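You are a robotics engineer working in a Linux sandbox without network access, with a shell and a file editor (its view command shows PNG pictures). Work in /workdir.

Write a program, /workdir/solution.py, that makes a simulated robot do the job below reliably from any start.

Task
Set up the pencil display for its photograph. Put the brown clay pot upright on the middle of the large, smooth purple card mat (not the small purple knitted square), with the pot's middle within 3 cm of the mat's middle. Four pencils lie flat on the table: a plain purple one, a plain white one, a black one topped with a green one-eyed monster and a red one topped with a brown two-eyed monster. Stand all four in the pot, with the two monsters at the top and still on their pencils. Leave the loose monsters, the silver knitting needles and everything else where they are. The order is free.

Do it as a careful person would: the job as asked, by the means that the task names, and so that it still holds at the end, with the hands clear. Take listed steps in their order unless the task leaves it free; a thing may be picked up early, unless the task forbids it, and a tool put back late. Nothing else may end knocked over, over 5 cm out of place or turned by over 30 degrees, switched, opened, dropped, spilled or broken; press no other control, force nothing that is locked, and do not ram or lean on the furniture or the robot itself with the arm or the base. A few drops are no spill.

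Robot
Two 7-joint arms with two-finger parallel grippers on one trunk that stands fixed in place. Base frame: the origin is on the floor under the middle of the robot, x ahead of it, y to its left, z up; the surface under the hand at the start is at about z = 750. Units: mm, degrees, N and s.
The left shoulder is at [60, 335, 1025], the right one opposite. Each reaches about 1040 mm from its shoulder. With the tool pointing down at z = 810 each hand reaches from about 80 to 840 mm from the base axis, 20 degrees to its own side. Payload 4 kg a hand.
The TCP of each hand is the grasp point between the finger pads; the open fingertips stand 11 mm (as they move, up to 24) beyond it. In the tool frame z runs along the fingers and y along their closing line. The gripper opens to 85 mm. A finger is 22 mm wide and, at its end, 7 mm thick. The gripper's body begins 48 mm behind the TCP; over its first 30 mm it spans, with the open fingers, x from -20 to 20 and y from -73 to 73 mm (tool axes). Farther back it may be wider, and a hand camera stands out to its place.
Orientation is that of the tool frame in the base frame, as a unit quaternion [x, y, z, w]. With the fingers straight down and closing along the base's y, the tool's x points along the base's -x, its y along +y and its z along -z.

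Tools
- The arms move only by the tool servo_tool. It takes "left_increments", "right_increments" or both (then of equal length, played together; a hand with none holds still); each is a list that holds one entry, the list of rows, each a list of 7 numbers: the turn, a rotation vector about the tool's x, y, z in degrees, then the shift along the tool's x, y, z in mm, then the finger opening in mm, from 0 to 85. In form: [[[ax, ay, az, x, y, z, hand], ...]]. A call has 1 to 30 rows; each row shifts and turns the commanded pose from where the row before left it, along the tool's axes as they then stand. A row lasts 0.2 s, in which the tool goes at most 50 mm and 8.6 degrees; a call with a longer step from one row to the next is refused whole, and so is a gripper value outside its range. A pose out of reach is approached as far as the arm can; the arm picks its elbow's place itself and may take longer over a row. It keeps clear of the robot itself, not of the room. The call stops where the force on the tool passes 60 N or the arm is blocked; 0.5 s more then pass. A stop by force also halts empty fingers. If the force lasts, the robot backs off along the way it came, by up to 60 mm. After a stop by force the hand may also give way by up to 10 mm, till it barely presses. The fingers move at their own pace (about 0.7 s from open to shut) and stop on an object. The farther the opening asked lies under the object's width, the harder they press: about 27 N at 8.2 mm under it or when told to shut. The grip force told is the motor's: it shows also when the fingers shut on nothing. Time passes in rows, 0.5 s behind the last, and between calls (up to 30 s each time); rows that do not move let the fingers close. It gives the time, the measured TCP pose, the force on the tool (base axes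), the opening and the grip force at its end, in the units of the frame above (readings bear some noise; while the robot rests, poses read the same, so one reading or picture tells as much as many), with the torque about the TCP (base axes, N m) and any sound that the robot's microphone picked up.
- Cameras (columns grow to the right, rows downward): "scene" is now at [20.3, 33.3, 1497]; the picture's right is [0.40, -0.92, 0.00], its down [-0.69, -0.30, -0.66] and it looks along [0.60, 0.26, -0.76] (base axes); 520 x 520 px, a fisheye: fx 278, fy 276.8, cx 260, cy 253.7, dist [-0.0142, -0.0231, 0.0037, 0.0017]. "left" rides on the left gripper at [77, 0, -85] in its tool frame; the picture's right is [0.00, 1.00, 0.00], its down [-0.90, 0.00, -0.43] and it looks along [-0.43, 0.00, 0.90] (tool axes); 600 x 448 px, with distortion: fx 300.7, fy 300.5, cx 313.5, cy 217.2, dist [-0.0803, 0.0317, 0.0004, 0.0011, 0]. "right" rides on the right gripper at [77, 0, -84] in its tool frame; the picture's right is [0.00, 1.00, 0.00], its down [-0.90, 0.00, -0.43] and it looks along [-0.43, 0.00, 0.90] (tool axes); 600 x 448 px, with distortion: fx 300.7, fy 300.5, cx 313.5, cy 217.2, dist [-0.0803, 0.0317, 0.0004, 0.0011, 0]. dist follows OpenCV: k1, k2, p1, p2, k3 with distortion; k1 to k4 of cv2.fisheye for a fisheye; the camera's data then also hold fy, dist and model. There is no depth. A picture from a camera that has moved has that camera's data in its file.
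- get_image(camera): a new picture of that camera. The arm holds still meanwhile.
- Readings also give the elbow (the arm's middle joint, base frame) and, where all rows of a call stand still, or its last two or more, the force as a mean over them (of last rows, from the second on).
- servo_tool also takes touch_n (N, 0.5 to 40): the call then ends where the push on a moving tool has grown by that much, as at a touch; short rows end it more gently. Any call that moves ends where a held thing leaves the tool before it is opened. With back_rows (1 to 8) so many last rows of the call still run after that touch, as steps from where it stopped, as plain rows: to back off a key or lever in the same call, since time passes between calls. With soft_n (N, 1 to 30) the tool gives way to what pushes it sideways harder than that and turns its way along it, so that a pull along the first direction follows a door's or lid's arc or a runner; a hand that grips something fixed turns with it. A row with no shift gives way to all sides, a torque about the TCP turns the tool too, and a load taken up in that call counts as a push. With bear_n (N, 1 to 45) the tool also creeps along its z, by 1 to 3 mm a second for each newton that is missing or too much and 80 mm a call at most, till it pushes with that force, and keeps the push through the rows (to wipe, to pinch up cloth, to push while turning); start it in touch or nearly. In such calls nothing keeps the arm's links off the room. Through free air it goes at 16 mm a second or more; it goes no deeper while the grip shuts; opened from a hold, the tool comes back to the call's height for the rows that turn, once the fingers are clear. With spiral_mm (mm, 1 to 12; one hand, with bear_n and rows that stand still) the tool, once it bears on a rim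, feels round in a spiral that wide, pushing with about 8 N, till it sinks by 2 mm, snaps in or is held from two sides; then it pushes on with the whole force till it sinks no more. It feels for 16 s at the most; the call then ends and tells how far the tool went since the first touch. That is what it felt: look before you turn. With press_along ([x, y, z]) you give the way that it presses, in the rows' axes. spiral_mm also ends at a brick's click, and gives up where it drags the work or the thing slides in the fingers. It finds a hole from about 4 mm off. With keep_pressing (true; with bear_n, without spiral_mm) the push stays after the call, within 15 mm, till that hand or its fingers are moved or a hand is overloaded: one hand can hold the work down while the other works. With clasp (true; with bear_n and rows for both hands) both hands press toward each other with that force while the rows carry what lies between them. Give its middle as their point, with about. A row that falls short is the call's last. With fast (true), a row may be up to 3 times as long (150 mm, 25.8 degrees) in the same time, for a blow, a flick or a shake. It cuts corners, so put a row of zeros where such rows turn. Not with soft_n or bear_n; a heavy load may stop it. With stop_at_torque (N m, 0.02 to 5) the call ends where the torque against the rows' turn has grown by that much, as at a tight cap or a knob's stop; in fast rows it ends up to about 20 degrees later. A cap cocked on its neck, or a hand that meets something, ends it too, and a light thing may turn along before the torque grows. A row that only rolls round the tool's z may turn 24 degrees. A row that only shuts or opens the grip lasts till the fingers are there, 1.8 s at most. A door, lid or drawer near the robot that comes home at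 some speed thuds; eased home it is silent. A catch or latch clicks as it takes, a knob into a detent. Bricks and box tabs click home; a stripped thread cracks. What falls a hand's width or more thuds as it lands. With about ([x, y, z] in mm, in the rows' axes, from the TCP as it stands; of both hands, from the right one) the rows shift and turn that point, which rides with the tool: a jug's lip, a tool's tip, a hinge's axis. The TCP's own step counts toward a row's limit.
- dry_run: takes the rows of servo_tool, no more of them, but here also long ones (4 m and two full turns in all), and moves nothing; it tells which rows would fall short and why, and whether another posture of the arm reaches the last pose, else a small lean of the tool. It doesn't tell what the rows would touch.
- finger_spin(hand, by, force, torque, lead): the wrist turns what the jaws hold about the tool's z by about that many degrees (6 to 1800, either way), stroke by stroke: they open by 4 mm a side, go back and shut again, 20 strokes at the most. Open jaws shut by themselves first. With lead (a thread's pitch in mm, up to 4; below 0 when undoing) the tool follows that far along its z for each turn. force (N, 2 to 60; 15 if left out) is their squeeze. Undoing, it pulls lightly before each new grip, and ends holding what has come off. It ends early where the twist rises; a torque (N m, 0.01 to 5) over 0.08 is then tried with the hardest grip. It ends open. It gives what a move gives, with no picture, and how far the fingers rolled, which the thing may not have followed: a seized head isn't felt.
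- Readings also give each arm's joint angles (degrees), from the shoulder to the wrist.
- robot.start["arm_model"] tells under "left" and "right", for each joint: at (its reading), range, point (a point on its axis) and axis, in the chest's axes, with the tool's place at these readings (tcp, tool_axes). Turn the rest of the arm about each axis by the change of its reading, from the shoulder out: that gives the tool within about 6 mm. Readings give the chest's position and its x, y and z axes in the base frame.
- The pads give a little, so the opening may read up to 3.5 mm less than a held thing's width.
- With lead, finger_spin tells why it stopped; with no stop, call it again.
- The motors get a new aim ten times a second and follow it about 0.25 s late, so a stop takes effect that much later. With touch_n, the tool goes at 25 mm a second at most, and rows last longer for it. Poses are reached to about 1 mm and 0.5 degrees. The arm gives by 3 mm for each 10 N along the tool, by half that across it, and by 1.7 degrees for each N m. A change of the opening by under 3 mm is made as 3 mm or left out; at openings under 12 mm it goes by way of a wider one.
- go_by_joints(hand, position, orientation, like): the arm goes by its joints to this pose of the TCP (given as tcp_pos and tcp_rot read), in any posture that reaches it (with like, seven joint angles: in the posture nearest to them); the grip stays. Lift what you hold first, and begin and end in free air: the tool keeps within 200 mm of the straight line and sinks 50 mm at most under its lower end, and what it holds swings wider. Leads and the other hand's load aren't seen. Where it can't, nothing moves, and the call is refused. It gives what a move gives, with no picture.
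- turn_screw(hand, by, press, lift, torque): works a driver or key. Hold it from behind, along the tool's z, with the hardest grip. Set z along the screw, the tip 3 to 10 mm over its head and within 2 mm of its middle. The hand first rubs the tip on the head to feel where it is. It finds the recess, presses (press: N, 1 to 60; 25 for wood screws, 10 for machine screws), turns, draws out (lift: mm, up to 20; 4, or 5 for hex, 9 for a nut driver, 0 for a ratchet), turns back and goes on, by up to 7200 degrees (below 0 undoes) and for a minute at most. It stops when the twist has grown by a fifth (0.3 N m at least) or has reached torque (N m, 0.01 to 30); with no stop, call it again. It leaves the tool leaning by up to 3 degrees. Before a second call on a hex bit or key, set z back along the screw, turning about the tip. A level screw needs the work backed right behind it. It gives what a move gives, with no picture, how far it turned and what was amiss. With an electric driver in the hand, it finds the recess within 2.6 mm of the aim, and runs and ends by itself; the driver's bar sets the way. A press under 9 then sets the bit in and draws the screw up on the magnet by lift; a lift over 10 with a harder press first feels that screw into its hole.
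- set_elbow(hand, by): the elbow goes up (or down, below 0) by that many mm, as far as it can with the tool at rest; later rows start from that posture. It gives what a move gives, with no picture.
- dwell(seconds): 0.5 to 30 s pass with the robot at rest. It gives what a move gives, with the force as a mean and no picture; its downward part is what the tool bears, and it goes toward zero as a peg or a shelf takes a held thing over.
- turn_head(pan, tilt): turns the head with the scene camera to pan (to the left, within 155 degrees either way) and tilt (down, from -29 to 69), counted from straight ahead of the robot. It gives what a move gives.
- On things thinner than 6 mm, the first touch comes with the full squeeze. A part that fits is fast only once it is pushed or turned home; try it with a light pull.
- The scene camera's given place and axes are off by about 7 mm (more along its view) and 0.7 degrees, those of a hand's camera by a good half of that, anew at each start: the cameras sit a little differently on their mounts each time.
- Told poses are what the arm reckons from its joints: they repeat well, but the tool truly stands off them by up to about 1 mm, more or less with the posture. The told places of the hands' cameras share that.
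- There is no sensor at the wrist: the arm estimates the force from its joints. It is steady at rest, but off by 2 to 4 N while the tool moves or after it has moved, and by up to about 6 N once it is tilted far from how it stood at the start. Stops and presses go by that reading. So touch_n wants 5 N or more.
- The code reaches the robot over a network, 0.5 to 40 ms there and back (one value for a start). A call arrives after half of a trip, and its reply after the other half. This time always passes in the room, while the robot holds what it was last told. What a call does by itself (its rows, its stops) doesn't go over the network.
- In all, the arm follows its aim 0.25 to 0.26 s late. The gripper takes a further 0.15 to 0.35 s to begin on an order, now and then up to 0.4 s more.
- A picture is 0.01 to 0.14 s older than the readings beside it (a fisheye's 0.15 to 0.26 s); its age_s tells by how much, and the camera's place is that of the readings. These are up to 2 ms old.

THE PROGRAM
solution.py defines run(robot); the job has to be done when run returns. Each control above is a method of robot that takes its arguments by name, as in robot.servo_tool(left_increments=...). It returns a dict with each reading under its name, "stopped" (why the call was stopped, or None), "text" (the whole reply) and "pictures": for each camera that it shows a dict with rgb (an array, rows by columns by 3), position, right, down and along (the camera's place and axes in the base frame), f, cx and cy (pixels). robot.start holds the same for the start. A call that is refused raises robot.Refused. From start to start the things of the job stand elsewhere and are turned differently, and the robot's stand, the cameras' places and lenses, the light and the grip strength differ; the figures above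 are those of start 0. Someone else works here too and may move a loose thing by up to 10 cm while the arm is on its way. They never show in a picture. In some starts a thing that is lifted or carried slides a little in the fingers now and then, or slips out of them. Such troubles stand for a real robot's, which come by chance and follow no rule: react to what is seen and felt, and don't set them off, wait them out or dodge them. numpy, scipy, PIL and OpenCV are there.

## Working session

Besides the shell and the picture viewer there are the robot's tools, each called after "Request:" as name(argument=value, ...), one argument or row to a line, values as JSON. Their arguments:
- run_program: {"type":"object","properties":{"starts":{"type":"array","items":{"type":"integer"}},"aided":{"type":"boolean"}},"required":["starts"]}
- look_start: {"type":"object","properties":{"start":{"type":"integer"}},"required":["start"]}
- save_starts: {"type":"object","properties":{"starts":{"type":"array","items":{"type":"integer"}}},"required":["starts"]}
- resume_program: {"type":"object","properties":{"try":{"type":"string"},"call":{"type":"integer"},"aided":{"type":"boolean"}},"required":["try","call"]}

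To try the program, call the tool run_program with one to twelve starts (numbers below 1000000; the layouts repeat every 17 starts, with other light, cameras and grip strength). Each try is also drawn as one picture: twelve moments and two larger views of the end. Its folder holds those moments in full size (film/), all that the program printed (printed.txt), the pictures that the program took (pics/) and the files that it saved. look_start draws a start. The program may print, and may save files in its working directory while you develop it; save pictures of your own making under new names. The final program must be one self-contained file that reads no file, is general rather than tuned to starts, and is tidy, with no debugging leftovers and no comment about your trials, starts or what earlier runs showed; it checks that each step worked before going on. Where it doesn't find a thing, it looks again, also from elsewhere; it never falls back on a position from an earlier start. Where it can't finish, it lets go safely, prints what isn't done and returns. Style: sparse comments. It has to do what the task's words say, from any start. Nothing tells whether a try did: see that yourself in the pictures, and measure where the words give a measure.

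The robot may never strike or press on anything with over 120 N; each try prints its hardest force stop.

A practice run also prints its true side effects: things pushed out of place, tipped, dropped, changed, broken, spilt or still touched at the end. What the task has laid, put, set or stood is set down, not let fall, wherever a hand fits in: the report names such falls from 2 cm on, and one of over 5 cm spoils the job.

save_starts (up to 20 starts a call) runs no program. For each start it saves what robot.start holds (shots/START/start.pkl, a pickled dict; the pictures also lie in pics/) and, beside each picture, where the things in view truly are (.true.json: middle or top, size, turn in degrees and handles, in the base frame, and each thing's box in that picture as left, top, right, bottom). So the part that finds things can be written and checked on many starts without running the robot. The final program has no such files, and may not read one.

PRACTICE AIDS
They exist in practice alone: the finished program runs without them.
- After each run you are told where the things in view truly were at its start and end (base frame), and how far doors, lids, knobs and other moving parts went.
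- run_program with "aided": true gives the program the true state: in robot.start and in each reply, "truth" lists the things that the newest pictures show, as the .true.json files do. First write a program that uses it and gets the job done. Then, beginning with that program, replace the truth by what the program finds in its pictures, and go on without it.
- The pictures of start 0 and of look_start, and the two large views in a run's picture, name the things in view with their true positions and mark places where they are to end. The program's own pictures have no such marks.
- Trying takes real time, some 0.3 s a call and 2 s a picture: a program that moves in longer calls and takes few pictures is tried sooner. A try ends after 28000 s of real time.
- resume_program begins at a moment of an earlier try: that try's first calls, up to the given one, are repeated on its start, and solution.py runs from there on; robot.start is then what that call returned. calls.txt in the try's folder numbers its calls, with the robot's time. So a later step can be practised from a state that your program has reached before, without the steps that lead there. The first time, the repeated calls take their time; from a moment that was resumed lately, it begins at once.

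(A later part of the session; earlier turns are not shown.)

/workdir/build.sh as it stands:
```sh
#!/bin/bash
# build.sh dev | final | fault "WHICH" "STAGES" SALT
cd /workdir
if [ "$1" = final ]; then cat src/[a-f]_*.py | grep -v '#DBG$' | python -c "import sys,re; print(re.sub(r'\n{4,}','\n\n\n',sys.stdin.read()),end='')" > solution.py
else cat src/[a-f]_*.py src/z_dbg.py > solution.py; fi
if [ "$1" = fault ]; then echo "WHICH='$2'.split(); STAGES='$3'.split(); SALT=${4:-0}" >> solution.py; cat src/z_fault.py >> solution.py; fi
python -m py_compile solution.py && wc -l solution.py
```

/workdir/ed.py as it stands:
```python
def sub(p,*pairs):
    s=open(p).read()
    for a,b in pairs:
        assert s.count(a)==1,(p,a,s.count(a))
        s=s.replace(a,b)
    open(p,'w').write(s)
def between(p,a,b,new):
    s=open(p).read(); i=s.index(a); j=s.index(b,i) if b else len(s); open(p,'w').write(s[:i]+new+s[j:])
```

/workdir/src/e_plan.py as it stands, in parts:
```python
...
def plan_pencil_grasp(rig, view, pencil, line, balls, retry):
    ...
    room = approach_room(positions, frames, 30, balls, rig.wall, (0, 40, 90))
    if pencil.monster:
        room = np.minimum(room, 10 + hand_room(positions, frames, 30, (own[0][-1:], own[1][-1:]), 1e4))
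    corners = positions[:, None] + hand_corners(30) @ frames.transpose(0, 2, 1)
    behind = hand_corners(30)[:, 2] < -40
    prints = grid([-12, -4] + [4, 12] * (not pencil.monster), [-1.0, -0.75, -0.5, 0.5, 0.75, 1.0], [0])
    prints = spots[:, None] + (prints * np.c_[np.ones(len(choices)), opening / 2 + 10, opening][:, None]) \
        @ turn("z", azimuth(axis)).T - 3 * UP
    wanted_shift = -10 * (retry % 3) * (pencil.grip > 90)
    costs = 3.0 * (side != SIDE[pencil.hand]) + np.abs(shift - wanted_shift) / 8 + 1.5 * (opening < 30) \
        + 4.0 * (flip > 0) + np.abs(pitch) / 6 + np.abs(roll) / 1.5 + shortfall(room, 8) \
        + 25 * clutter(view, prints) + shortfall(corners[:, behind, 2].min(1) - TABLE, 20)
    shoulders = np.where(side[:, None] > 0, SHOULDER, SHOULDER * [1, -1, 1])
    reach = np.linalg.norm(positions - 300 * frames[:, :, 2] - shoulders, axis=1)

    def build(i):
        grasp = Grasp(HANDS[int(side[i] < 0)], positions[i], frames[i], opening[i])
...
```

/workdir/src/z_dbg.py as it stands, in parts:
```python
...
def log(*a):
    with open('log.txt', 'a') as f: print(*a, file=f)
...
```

Request:
run_program(
  starts=[5,12],
  aided=true,
)

```text
start 5: the program ran to its end; ended at 719 s after 405 calls; force stops 0; side effects: none; picture: runs/031_start5/film.png
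truly, at the start (base frame, mm): clay pot middle [547.0, -150.0, 783.0], turned -78.0 degrees; display mat middle [836.0, -50.0, 751.0], turned -90.0 degrees; blunt pencil middle [520.0, 65.0, 754.0], turned -90.0 degrees; clay pot top [547.0, -150.0, 755.0], turned -78.0 degrees; blunt pencil middle [440.0, -190.0, 754.0], turned -90.0 degrees; pencil middle [413.0, -14.0, 761.0], turned -14.0 degrees; pencil middle [309.0, -75.0, 759.0], turned -92.0 degrees; three-eyed monster topper middle [538.0, -261.0, 771.0], turned -76.0 degrees; eyeless monster topper middle [535.0, -359.0, 766.0], turned -98.0 degrees; shaggy monster topper middle [638.0, -285.0, 773.0], turned -110.0 degrees; eyeless monster topper middle [629.0, -356.0, 766.0], turned -80.0 degrees; row counter button middle [560.0, 185.0, 774.0], slid to -0.0 (shut 0.0, open 4.0); one-eyed monster topper middle [403.0, -76.0, 765.0], turned -14.0 degrees; knitting mill crank middle [590.0, 381.0, 918.0], turned to 0.0 degrees (shut 0.0, open 360.0); yarn oddment middle [520.0, 250.0, 766.0], turned -90.0 degrees; row counter middle [570.0, 185.0, 761.0], turned -90.0 degrees
truly, at the end (base frame, mm): clay pot middle [838.0, -50.0, 784.0], turned -84.0 degrees; display mat middle [836.0, -50.0, 751.0], turned -90.0 degrees; blunt pencil middle [856.0, -35.0, 820.0], turned -138.0 degrees; clay pot top [838.0, -50.0, 756.0], turned -84.0 degrees; blunt pencil middle [859.0, -41.0, 828.0], turned -81.0 degrees; pencil middle [850.0, -65.0, 813.0], turned 4.0 degrees; pencil middle [830.0, -26.0, 822.0], turned 140.0 degrees; knitting mill crank middle [590.0, 381.0, 918.0], turned to 0.0 degrees (shut 0.0, open 360.0); needle ring middle [590.0, 495.0, 901.0], turned to 0.0 degrees (shut 0.0, open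 360.0); eyeless monster topper middle [535.0, -359.0, 766.0], turned -98.0 degrees; yarn oddment middle [520.0, 250.0, 766.0], turned -90.0 degrees; three-eyed monster topper middle [538.0, -261.0, 771.0], turned -76.0 degrees; yarn oddment middle [580.0, 262.0, 766.0], turned -40.0 degrees; knitted square middle [526.0, -484.0, 753.0], its own corners [[487.0, -431.0, 754.0], [494.0, -532.0, 753.0], [563.0, -537.0, 753.0], [556.0, -437.0, 753.0]], 100% lying open; eyeless monster topper middle [629.0, -356.0, 766.0], turned -80.0 degrees; shaggy monster topper middle [638.0, -285.0, 773.0], turned -110.0 degrees
truly, parts that move: row counter button slides from 0 (shut) to 4 (open) mm: -0 at the start, -0 to -0 on the way, -0 at the end; knitting mill crank turns from 0 (shut) to 360 (open) degrees: 0 at the start, 0 to 0 on the way, 0 at the end; needle ring turns from 0 (shut) to 360 (open) degrees: 0 at the start, 0 to 0 on the way, 0 at the end; counter reset button slides from 0 (shut) to 4 (open) mm: -0 at the start, -0 to -0 on the way, -0 at the end
Looking again: injected drop
Looking again: the white pencil cannot be grasped where it lies
Looking again: the white pencil is no longer where it was
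Looking again: the white pencil cannot be grasped where it lies
Looking again: the white pencil cannot be grasped where it lies
Looking again: injected drop
Looking again: the purple pencil sits badly in the fingers
Looking again: the white pencil sits badly in the fingers
Looking again: the left arm was stopped: stopped (left hand): the held thing left the tool; the commanded pose is now the measured one
The display is set up.

start 12: the program ran to its end; ended at 694 s after 400 calls; force stops 0; side effects: blunt purple was dropped, not set down; picture: runs/031_start12/film.png
truly, at the start (base frame, mm): clay pot middle [613.0, 7.0, 783.0], turned 139.0 degrees; display mat middle [836.0, 0.0, 751.0], turned -90.0 degrees; blunt pencil middle [520.0, 115.0, 754.0], turned -90.0 degrees; clay pot top [613.0, 7.0, 755.0], turned 139.0 degrees; blunt pencil middle [440.0, -140.0, 754.0], turned -90.0 degrees; pencil middle [413.0, 36.0, 761.0], turned -14.0 degrees; pencil middle [309.0, -25.0, 759.0], turned -92.0 degrees; knitting mill crank middle [590.0, 431.0, 918.0], turned to 0.0 degrees (shut 0.0, open 360.0); three-eyed monster topper middle [538.0, -211.0, 771.0], turned -76.0 degrees; eyeless monster topper middle [535.0, -309.0, 766.0], turned -98.0 degrees; row counter button middle [560.0, 235.0, 774.0], slid to -0.0 (shut 0.0, open 4.0); yarn oddment middle [520.0, 300.0, 766.0], turned -90.0 degrees; row counter middle [570.0, 235.0, 761.0], turned -90.0 degrees; yarn oddment middle [580.0, 312.0, 766.0], turned -40.0 degrees; shaggy monster topper middle [638.0, -235.0, 773.0], turned -110.0 degrees; eyeless monster topper middle [629.0, -306.0, 766.0], turned -80.0 degrees
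truly, at the end (base frame, mm): clay pot middle [837.0, 2.0, 784.0], turned 133.0 degrees; display mat middle [836.0, 0.0, 751.0], turned -90.0 degrees; blunt pencil middle [848.0, 23.0, 822.0], turned -121.0 degrees; clay pot top [837.0, 2.0, 756.0], turned 133.0 degrees; blunt pencil middle [855.0, 18.0, 823.0], turned -137.0 degrees; pencil middle [850.0, -14.0, 815.0], turned -17.0 degrees; pencil middle [836.0, 26.0, 822.0], turned 125.0 degrees; knitting mill crank middle [590.0, 431.0, 918.0], turned to 0.0 degrees (shut 0.0, open 360.0); counter reset button middle [513.0, 524.0, 913.0], slid to -0.0 (shut 0.0, open 4.0); needle ring middle [590.0, 545.0, 901.0], turned to 0.0 degrees (shut 0.0, open 360.0); yarn oddment middle [520.0, 300.0, 766.0], turned -90.0 degrees; eyeless monster topper middle [535.0, -309.0, 766.0], turned -98.0 degrees; yarn oddment middle [580.0, 312.0, 766.0], turned -40.0 degrees; knitted square middle [526.0, -434.0, 753.0], its own corners [[487.0, -381.0, 754.0], [494.0, -482.0, 753.0], [563.0, -487.0, 753.0], [556.0, -387.0, 753.0]], 100% lying open; three-eyed monster topper middle [538.0, -211.0, 771.0], turned -76.0 degrees; row counter middle [570.0, 235.0, 761.0], turned -90.0 degrees
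truly, parts that move: knitting mill crank turns from 0 (shut) to 360 (open) degrees: 0 at the start, 0 to 0 on the way, 0 at the end; row counter button slides from 0 (shut) to 4 (open) mm: -0 at the start, -0 to -0 on the way, -0 at the end; counter reset button slides from 0 (shut) to 4 (open) mm: -0 at the start, -0 to -0 on the way, -0 at the end; needle ring turns from 0 (shut) to 360 (open) degrees: 0 at the start, 0 to 0 on the way, 0 at the end
Looking again: injected drop
Looking again: the white pencil is not in the fingers
Looking again: the white pencil is not in the fingers
Looking again: the white pencil is not in the fingers
Looking again: injected drop
Looking again: the purple pencil sits badly in the fingers
The display is set up.
```

```bash
cd /workdir && python sm.py 031 | cut -c1-900; grep -n "" runs/031_start12/log.txt | sed 's/ black(.*//;s/white([-0-9,]*)\/[0-9]* //' | cut -c1-150 | awk '/INJECT/{n++} n>=2' | head -75
```

```text
031_start5    t719  we:23/27/z828 pe:40/32/z820 bk:-51/33/z813 rd:108/35/z822 | 58:INJECT mid  | 59:cted drop | 70:white pencil cannot be grasped where it lies | 90:white pencil is no longer where it was | 98:white pencil cannot be grasped where it lies | 106:white pencil cannot be grasped where it lies | 130:INJECT mid  | 131:cted drop | 134:MOVE purple [520  65 754]>[833  13 755] | 174:purple pencil sits badly in the fingers | 175:lay | 181:MOVE purple [834  12 755]>[548  61 754] | 203:slip purple [-74.1   0.   19. ] [1. 0. 0.] True | 348:white pencil sits badly in the fingers | 349:lay | 351:left arm was stopped: stopped (left hand): the h | 354:MOVE white [781 -63 755]>[454 104 754]
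031_start12    t694  we:42/34/z823 pe:62/29/z822 bk:-51/30/z815 rd:92/34/z822 | 18:MOVE pot [613   7 783]>[547 -29 783] | 71:INJECT mid  | 72:cted drop | 75:MOVE white [ 440 -140  754]>[779  49 755] | 98:white pencil is not in the fingers | 116:white pencil is not in the fingers | 148:white pencil is not in the fingers | 208:INJECT mid  | 209:cted drop | 212:MOVE purple [520 115 754]>[841  72 755] | 259:purple pencil sits badly in the fingers | 260:lay | 266:MOVE purple [841  72 755]>[548 100 754] | 287:slip purple [-75.2   0.   16.3] [ 1.  0. -0.] True
209:   INJECT mid [738.4  72.9 964.9]
210:TROUBLE injected drop
211:> move_pencil purple t359 cpu10 rss266
212:   t365 left travel [ 342.   40. 1041.] 2 [ 26.  11. -32.  99.  17.  66. -63.] dq2 far221
213:  look 60 overview left t365  pot(838,1,784)/0 purple(841,72,755)/90
214:   t367 left travel [ 562.   40. 1041.] 1 [ 17.  34. -31.  66.  26.  76. -47.] dq1 far103
215:  look 61 overview left t367  pot(838,1,784)/0 purple(841,72,755)/90
216:   t371 left travel [ 620.   40. 1026.] 1 [ 15.  30. -38.  92.  68.  50. -85.] dq1 far78
217:  look 62 overview left t371  pot(838,1,784)/0 purple(841,72,755)/90
218:   plan cost 18.0 best 18.0
219:   t376 left travel [822.  65. 897.] 2 [ 17.  65. -32.  38.  54.  63. -56.] dq3 far143
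220:  look 63 reach_pencil left t376  pot(838,1,784)/0 purple(841,72,755)/90
221:   plan cost 18.0 best 18.0
222:  look 64 descend left t381  pot(838,1,784)/0 purple(841,72,755)/90
223:   descend 55 (0.54, 0.79, 1.0) [-0.1  0.5  0. ]
224:   stopped: stopped in row 3 (left hand): the force on the tool changed by as much as was asked; the c
225:  look 65 descend left t383  pot(840,0,784)/0 purple(841,72,755)/90
226:   descend 16 (0.52, 0.8, 0.95) [0. 0. 0.]
227:  look 66 reach_pencil left t384  pot(840,0,784)/0 purple(841,72,755)/90
228:   plan cost 18.0 best 18.0
229:  look 67 descend left t388  pot(840,0,784)/0 purple(841,72,755)/90
230:   descend 55 (0.54, 0.79, 1.0) [-0.1  0.5  0. ]
231:   stopped: stopped in row 3 (left hand): the force on the tool changed by as much as was asked; the c
232:  look 68 descend left t390  pot(843,-1,784)/0 purple(841,72,755)/90
233:   descend 16 (0.53, 0.83, 0.91) [0. 0. 0.]
234:  look 69 reach_pencil left t393  pot(843,-1,784)/0 purple(841,72,755)/90
235:   plan cost 18.0 best 18.0
236:  look 70 descend left t396  pot(843,-1,784)/0 purple(841,72,755)/90
237:   descend 55 (0.54, 0.79, 1.0) [-0.1  0.5  0. ]
238:   stopped: stopped in row 3 (left hand): the force on the tool changed by as much as was asked; the c
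239:  look 71 descend left t399  pot(847,-1,784)/0 purple(841,72,755)/90
240:   descend 16 (0.53, 0.81, 0.95) [0. 0. 0.]
241:  look 72 reach_pencil left t400  pot(847,-1,784)/0 purple(841,72,755)/90
242:   plan cost 18.0 best 18.0
243:  look 73 descend left t404  pot(847,-1,784)/0 purple(841,72,755)/90
244:   descend 55 (0.55, 0.8, 1.0) [-0.1  0.5  0. ]
245:   stopped: stopped in row 3 (left hand): the force on the tool changed by as much as was asked; the c
246:  look 74 descend left t406  pot(851,-2,784)/0 purple(841,72,755)/90
247:   descend 16 (0.52, 0.79, 0.95) [-0.1  0.5  0. ]
248:  look 75 reach_pencil left t408  pot(851,-2,784)/0 purple(841,72,755)/90
249:   plan cost 18.0 best 18.0
250:  look 76 descend left t411  pot(851,-2,784)/0 purple(841,72,755)/90
251:   descend 55 (0.52, 0.77, 1.0) [-0.1  0.5  0. ]
252:  look 77 descend left t414  pot(855,-6,784)/0 purple(841,72,755)/90
253:   descend 16 (0.39, 0.69, 0.9) [0. 0. 0.]
254:   stopped: stopped in row 4 (left hand): the force on the tool changed by as much as was asked; the c
255:   touch [0.  0.9 1.1]
256:  look 78 descend left t417  pot(858,-11,784)/0 purple(841,72,755)/90
257:   descend 0 (0.3, 0.62, 0.82) [-0.1  0.5  0. ]
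258:   held (array([-82.3,   0. , -19.7]), array([ 0.9, -0. ,  0.5])) 8.0
259:> stand left purple t422 cpu13 rss266
260:TROUBLE the purple pencil sits badly in the fingers
261:> lay_down left purple t422 cpu13 rss269
262:   plan cost 0.6 best 0.6
263:   t435 left travel [540. 100. 908.] 3 [ 12.  63. -28.  39.  10. 108. 149.] dq1 far134
264:   stopped: stopped in row 20 (left hand): the force on the tool changed by as much as was asked; the 
265:> move_pencil purple t450 cpu14 rss294
266:   t462 left travel [ 342.   40. 1041.] 2 [ 28.  11. -30.  98.  17.  66. -64.] dq4 far221
267:  look 79 overview left t462  pot(858,-11,784)/0 purple(548,100,754)/90
268:   plan cost 0.0 best 0.0
269:   t475 left travel [531. 100. 899.] 1 [  5.  42. -38.  82.  27.  65. 132.] dq1 far142
270:  look 80 reach_pencil left t475  pot(858,-11,784)/0 purple(548,100,754)/90
271:   plan cost 0.0 best 0.0
272:  look 81 descend left t479  pot(858,-11,784)/0 purple(548,100,754)/90
273:   descend 55 (0.72, 0.97, 1.0) [ 0. -2.  0.]
274:  look 82 descend left t482  pot(858,-11,784)/0 purple(548,100,754)/90
275:   descend 16 (0.71, 0.96, 1.0) [0. 0. 0.]
276:   stopped: stopped in row 5 (left hand): the force on the tool changed by as much as was asked; the c
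277:   touch [-0.3 -1.1 -0.1]
278:  look 83 descend left t485  pot(858,-11,784)/0 purple(548,100,754)/90
279:   descend 0 (0.7, 0.95, 1.0) [-0.  1.  0.]
280:   held (array([-75.2,   0. ,  20.1]), array([1., 0., 0.])) 8.0
281:> stand left purple t489 cpu14 rss294
282:   insertion [-20   5  10  23   8] [1.2 0.8 0. ]
283:   plan cost 8.6 best 8.6
```

```bash
cd /workdir && grep -n "" runs/031_start12/log.txt | sed 's/ black(.*//' | cut -c1-170 | sed -n 283,325p; grep -n "servo_tool" runs/031_start12/calls.txt | head -2 | cut -c1-200
```

```text
283:   plan cost 8.6 best 8.6
284:   t499 left travel [744.  23. 937.] 3 [ 11.  52. -35.  99. -40. -52.  46.] dq1 far73
285:  look 84 see_held right t499  pot(858,-11,784)/0 white(884,-9,822)/35 purple(758,21,929)/23
286:   see_held (array([ 0.5, -4.5,  0. ]), 0.56, 0.94, 0.82)
287:   drift [ 21.  -11.5   0. ]
288:   helderr purple [-1.5 -0.7 -0.6] tilt0 held [-75.2   0.   16.3] [ 1.  0. -0.] True
289:   insertion [ 0  8  0 23 13] [0.1 0.8 0. ]
290:   plan cost 10.9 best 10.9
291:  look 85 see_held right t500  pot(858,-11,784)/0 white(884,-9,822)/35 purple(779,6,929)/23
292:   see_held (array([0., 0., 0.]), 0.53, 0.94, 0.77)
293:   drift [-2. -1.  0.]
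294:   helderr purple [-1.  -1.2 -1. ] tilt0 held [-75.2   0.   16.3] [ 1.  0. -0.] False
295:  look 86 see_held right t506  pot(858,-11,784)/0 white(884,-9,822)/35 purple(894,5,923)/24
296:   see_held (array([-1., -1.,  0.]), 0.36, 0.91, 0.55)
297:   drift [-2. -1.  0.]
298:   helderr purple [-0.8 -1.   0.6] tilt-0 held [-75.2   0.   13.9] [1. 0. 0.] False
299:  look 87 see_held right t509  pot(858,-11,784)/0 white(884,-9,822)/35 purple(895,5,872)/23
300:   see_held (array([ 1.5, -1. ,  0. ]), 0.31, 0.88, 0.5)
301:   drift [-2. -1.  0.]
302:   helderr purple [-1.6 -0.9  1.3] tilt1 held [-75.2   0.   14.9] [ 1.  0. -0.] False
303:> withdraw left purple t514 cpu16 rss294
304:> inspect t518 cpu16 rss294
305:   t526 left travel [658. 176. 949.] 3 [-25.  42. -25. 103. -80.  37. -46.] dq1 far228
306:  look 88 sight_pot left t526  pot(858,-11,784)/0 white(883,-10,822)/35 purple(882,-3,823)/38
307:  look 89 sight_pot right t526  pot(858,-11,784)/0 white(883,-10,822)/35 purple(882,-3,823)/38
308:   pot [-1.  -0.1  0. ] [array([-0.5, -0.5,  0. ]), array([-2., -1.,  0.])]
309:   standing? purple (array([-20.,   8.,  21.,   9.,   0.]), 0.61, array([93., 82.], dtype=float32), array([0, 0]))
310:   standing? white (array([-21.5,  -1.5,  21. ,  -1. ,   0. ]), 0.72, array([ 93., 100.], dtype=float32), array([0, 0]))
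311:   = mat [836.3   1.  750. ] pot [858.8 -10.1 750. ] [('purple', 1, 34), ('white', 1, 35)]
312:> place_pot t526 cpu16 rss294
313:   plan cost 9.7 best 9.7
314:   t535 left travel [808.   8. 927.] 3 [  9.  56. -36.  62.  56.  36. -38.] dq3 far95
315:  look 90 see_pot left t535  pot(858,-11,784)/0 white(883,-10,822)/35 purple(882,-3,823)/38
316:  look 91 see_pot left t539  pot(858,-11,784)/0 white(883,-10,822)/35 purple(882,-3,823)/38
317:  look 92 see_pot left t542  pot(858,-11,784)/0 white(883,-10,822)/35 purple(882,-3,823)/38
318:  look 93 see_pot left t544  pot(858,-11,784)/0 white(883,-10,822)/35 purple(882,-3,823)/38
319:  look 94 place_pot left t547  pot(859,-9,810)/1 white(884,-9,848)/35 purple(883,-1,848)/38
320:   carry None False 65.2
321:  look 95 place_pot left t548  pot(837,2,809)/1 white(861,2,847)/35 purple(860,10,847)/37
322:   carry None False 65.2
323:   stopped: stopped in row 11 (left hand): the force on the tool changed by as much as was asked; the 
324:  look 96 see_pot left t556  pot(837,1,784)/0 white(862,1,822)/35 purple(861,9,822)/38
325:   = mat [836.3   1.  750. ] pot [836.4   0.7 750. ] [('purple', 1, 34), ('white', 1, 35)]
13:13 39.5 s servo_tool
15:15 41.2 s servo_tool
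```

```bash
cd /workdir && python - <<'EOF'
import glob,re,collections
C=collections.Counter()
for f in sorted(glob.glob('runs/0[23]*/log.txt')):
    L=open(f).read().splitlines(); plan=None; h=[]
    for l in L:
        if l.startswith('> stand'): col=l.split()[3]; h=[]
        m=re.match(r'\s+insertion \[([^\]]*)\]',l)
        if m: plan=list(map(int,m.group(1).split()))
        if 'helderr' in l: h=l
        if l.startswith('  look'): lk=l
        if l.startswith('> withdraw'): pend=(col,plan,h,lk)
        if l.startswith('> inspect') and 'pend' in dir() and pend:
            C[pend[0],pend[1][3],pend[1][4]]+=1
            if pend[1][4]>=8 and pend[0] in('white','purple'): print(f[5:-8],pend[0],pend[1],pend[2][10:70] if pend[2] else '')
            pend=None
print(sorted(C.items()))
EOF
grep -n "" runs/031_start12/calls.txt | awk -F'[: ]' '$3>420 && $3<462' | cut -c1-120
```

```text
029_start13 purple [-20, 5, 10, 23, 8]  purple [-0.7 -0.1 -1.8] tilt-0 held [-74.1   0.   22.3] [1.
030_start3 purple [-10, 5, 10, 23, 8]  purple [-0.7  0.  -1.4] tilt0 held [-75.9   0.   22.2] [ 1.
030_start5 purple [0, 5, -10, 23, 8]  purple [ 0.6 -0.3 -1.6] tilt1 held [-74.5   0.   22.8] [ 1.
031_start12 purple [0, 8, 0, 23, 13]  purple [-1.6 -0.9  1.3] tilt1 held [-75.2   0.   14.9] [ 1.
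031_start5 purple [-40, 5, 30, 23, 8]  purple [ 0.3 -0.5 -0.6] tilt1 held [-74.1   0.   20.3] [1. 
[(('black', 23, 1), 10), (('black', 23, 4), 1), (('black', 27, 1), 2), (('black', 27, 4), 40), (('black', 27, 8), 1), (('purple', 23, 1), 29), (('purple', 23, 8), 4), (('purple', 23, 13), 1), (('purple', 27, 1), 22), (('red', 23, 1), 17), (('red', 23, 13), 1), (('red', 27, 1), 38), (('red', 27, 4), 1), (('red', 27, 8), 1), (('white', 23, 1), 5), (('white', 23, 4), 1), (('white', 27, 1), 50)]
255:255 421.7 s servo_tool
256:256 426.2 s go_by_joints
257:257 433.5 s go_by_joints
258:258 435.0 s go_by_joints
259:259 438.7 s servo_tool
260:260 443.2 s servo_tool
261:261 443.9 s servo_tool
262:262 445.5 s servo_tool
263:263 447.9 s servo_tool
264:264 449.8 s servo_tool
265:265 459.9 s go_by_joints
```

View /workdir/runs/031_start12/film.png

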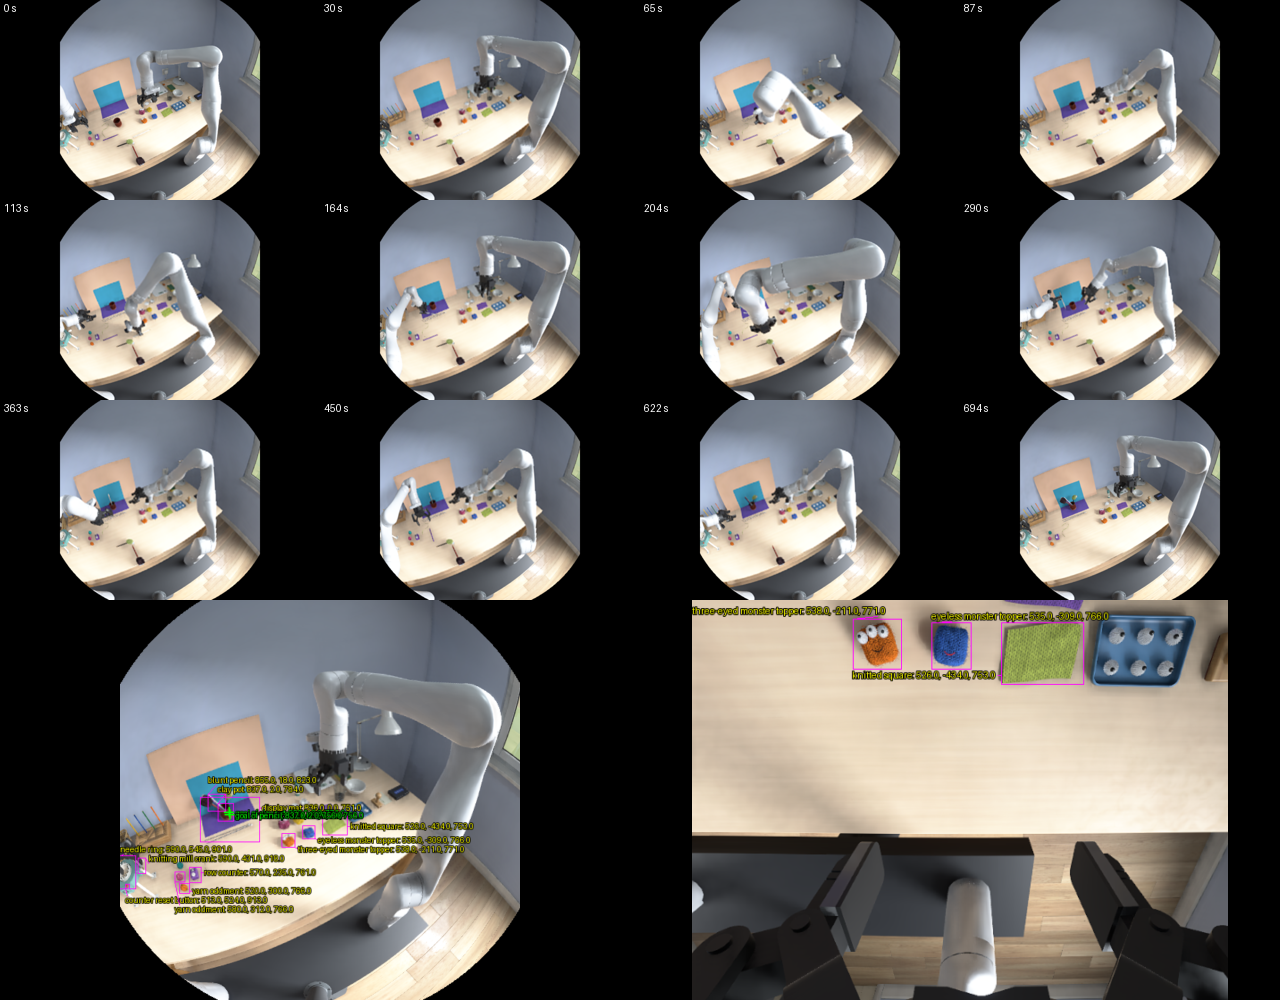

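```bash
cd /workdir && python - <<'EOF'
from ed import sub
sub('src/e_plan.py',('wanted_shift = -10 * (retry % 3) * (pencil.grip > 90)','wanted_shift = -10 * (retry % 2) * (pencil.grip > 90)'))
EOF
mkdir -p bak/v12 && cp src/*.py bak/v12/ && ./build.sh final && python lint.py && cp solution.py bak/final_v12.py && md5sum solution.py; grep -nE "truth|pickle|open\(|INJECT|log\(|#" solution.py
```

```text
1304 solution.py
unused def run
log 0 DBG 0 long 0
d1845feacc864eb5eb7c5c0bd05d598c  solution.py
350:    logs = np.log(rgb + 6)
360:    pale = 2.5 * (np.log(least + 6) - 0.25 * np.log(262 - least))
379:    logs = np.log(rgb[(rgb.max(1) < 235) & (rgb.min(1) > 100)] + 6)
1128:            # From close by, a monster can hide most of its pencil.
```

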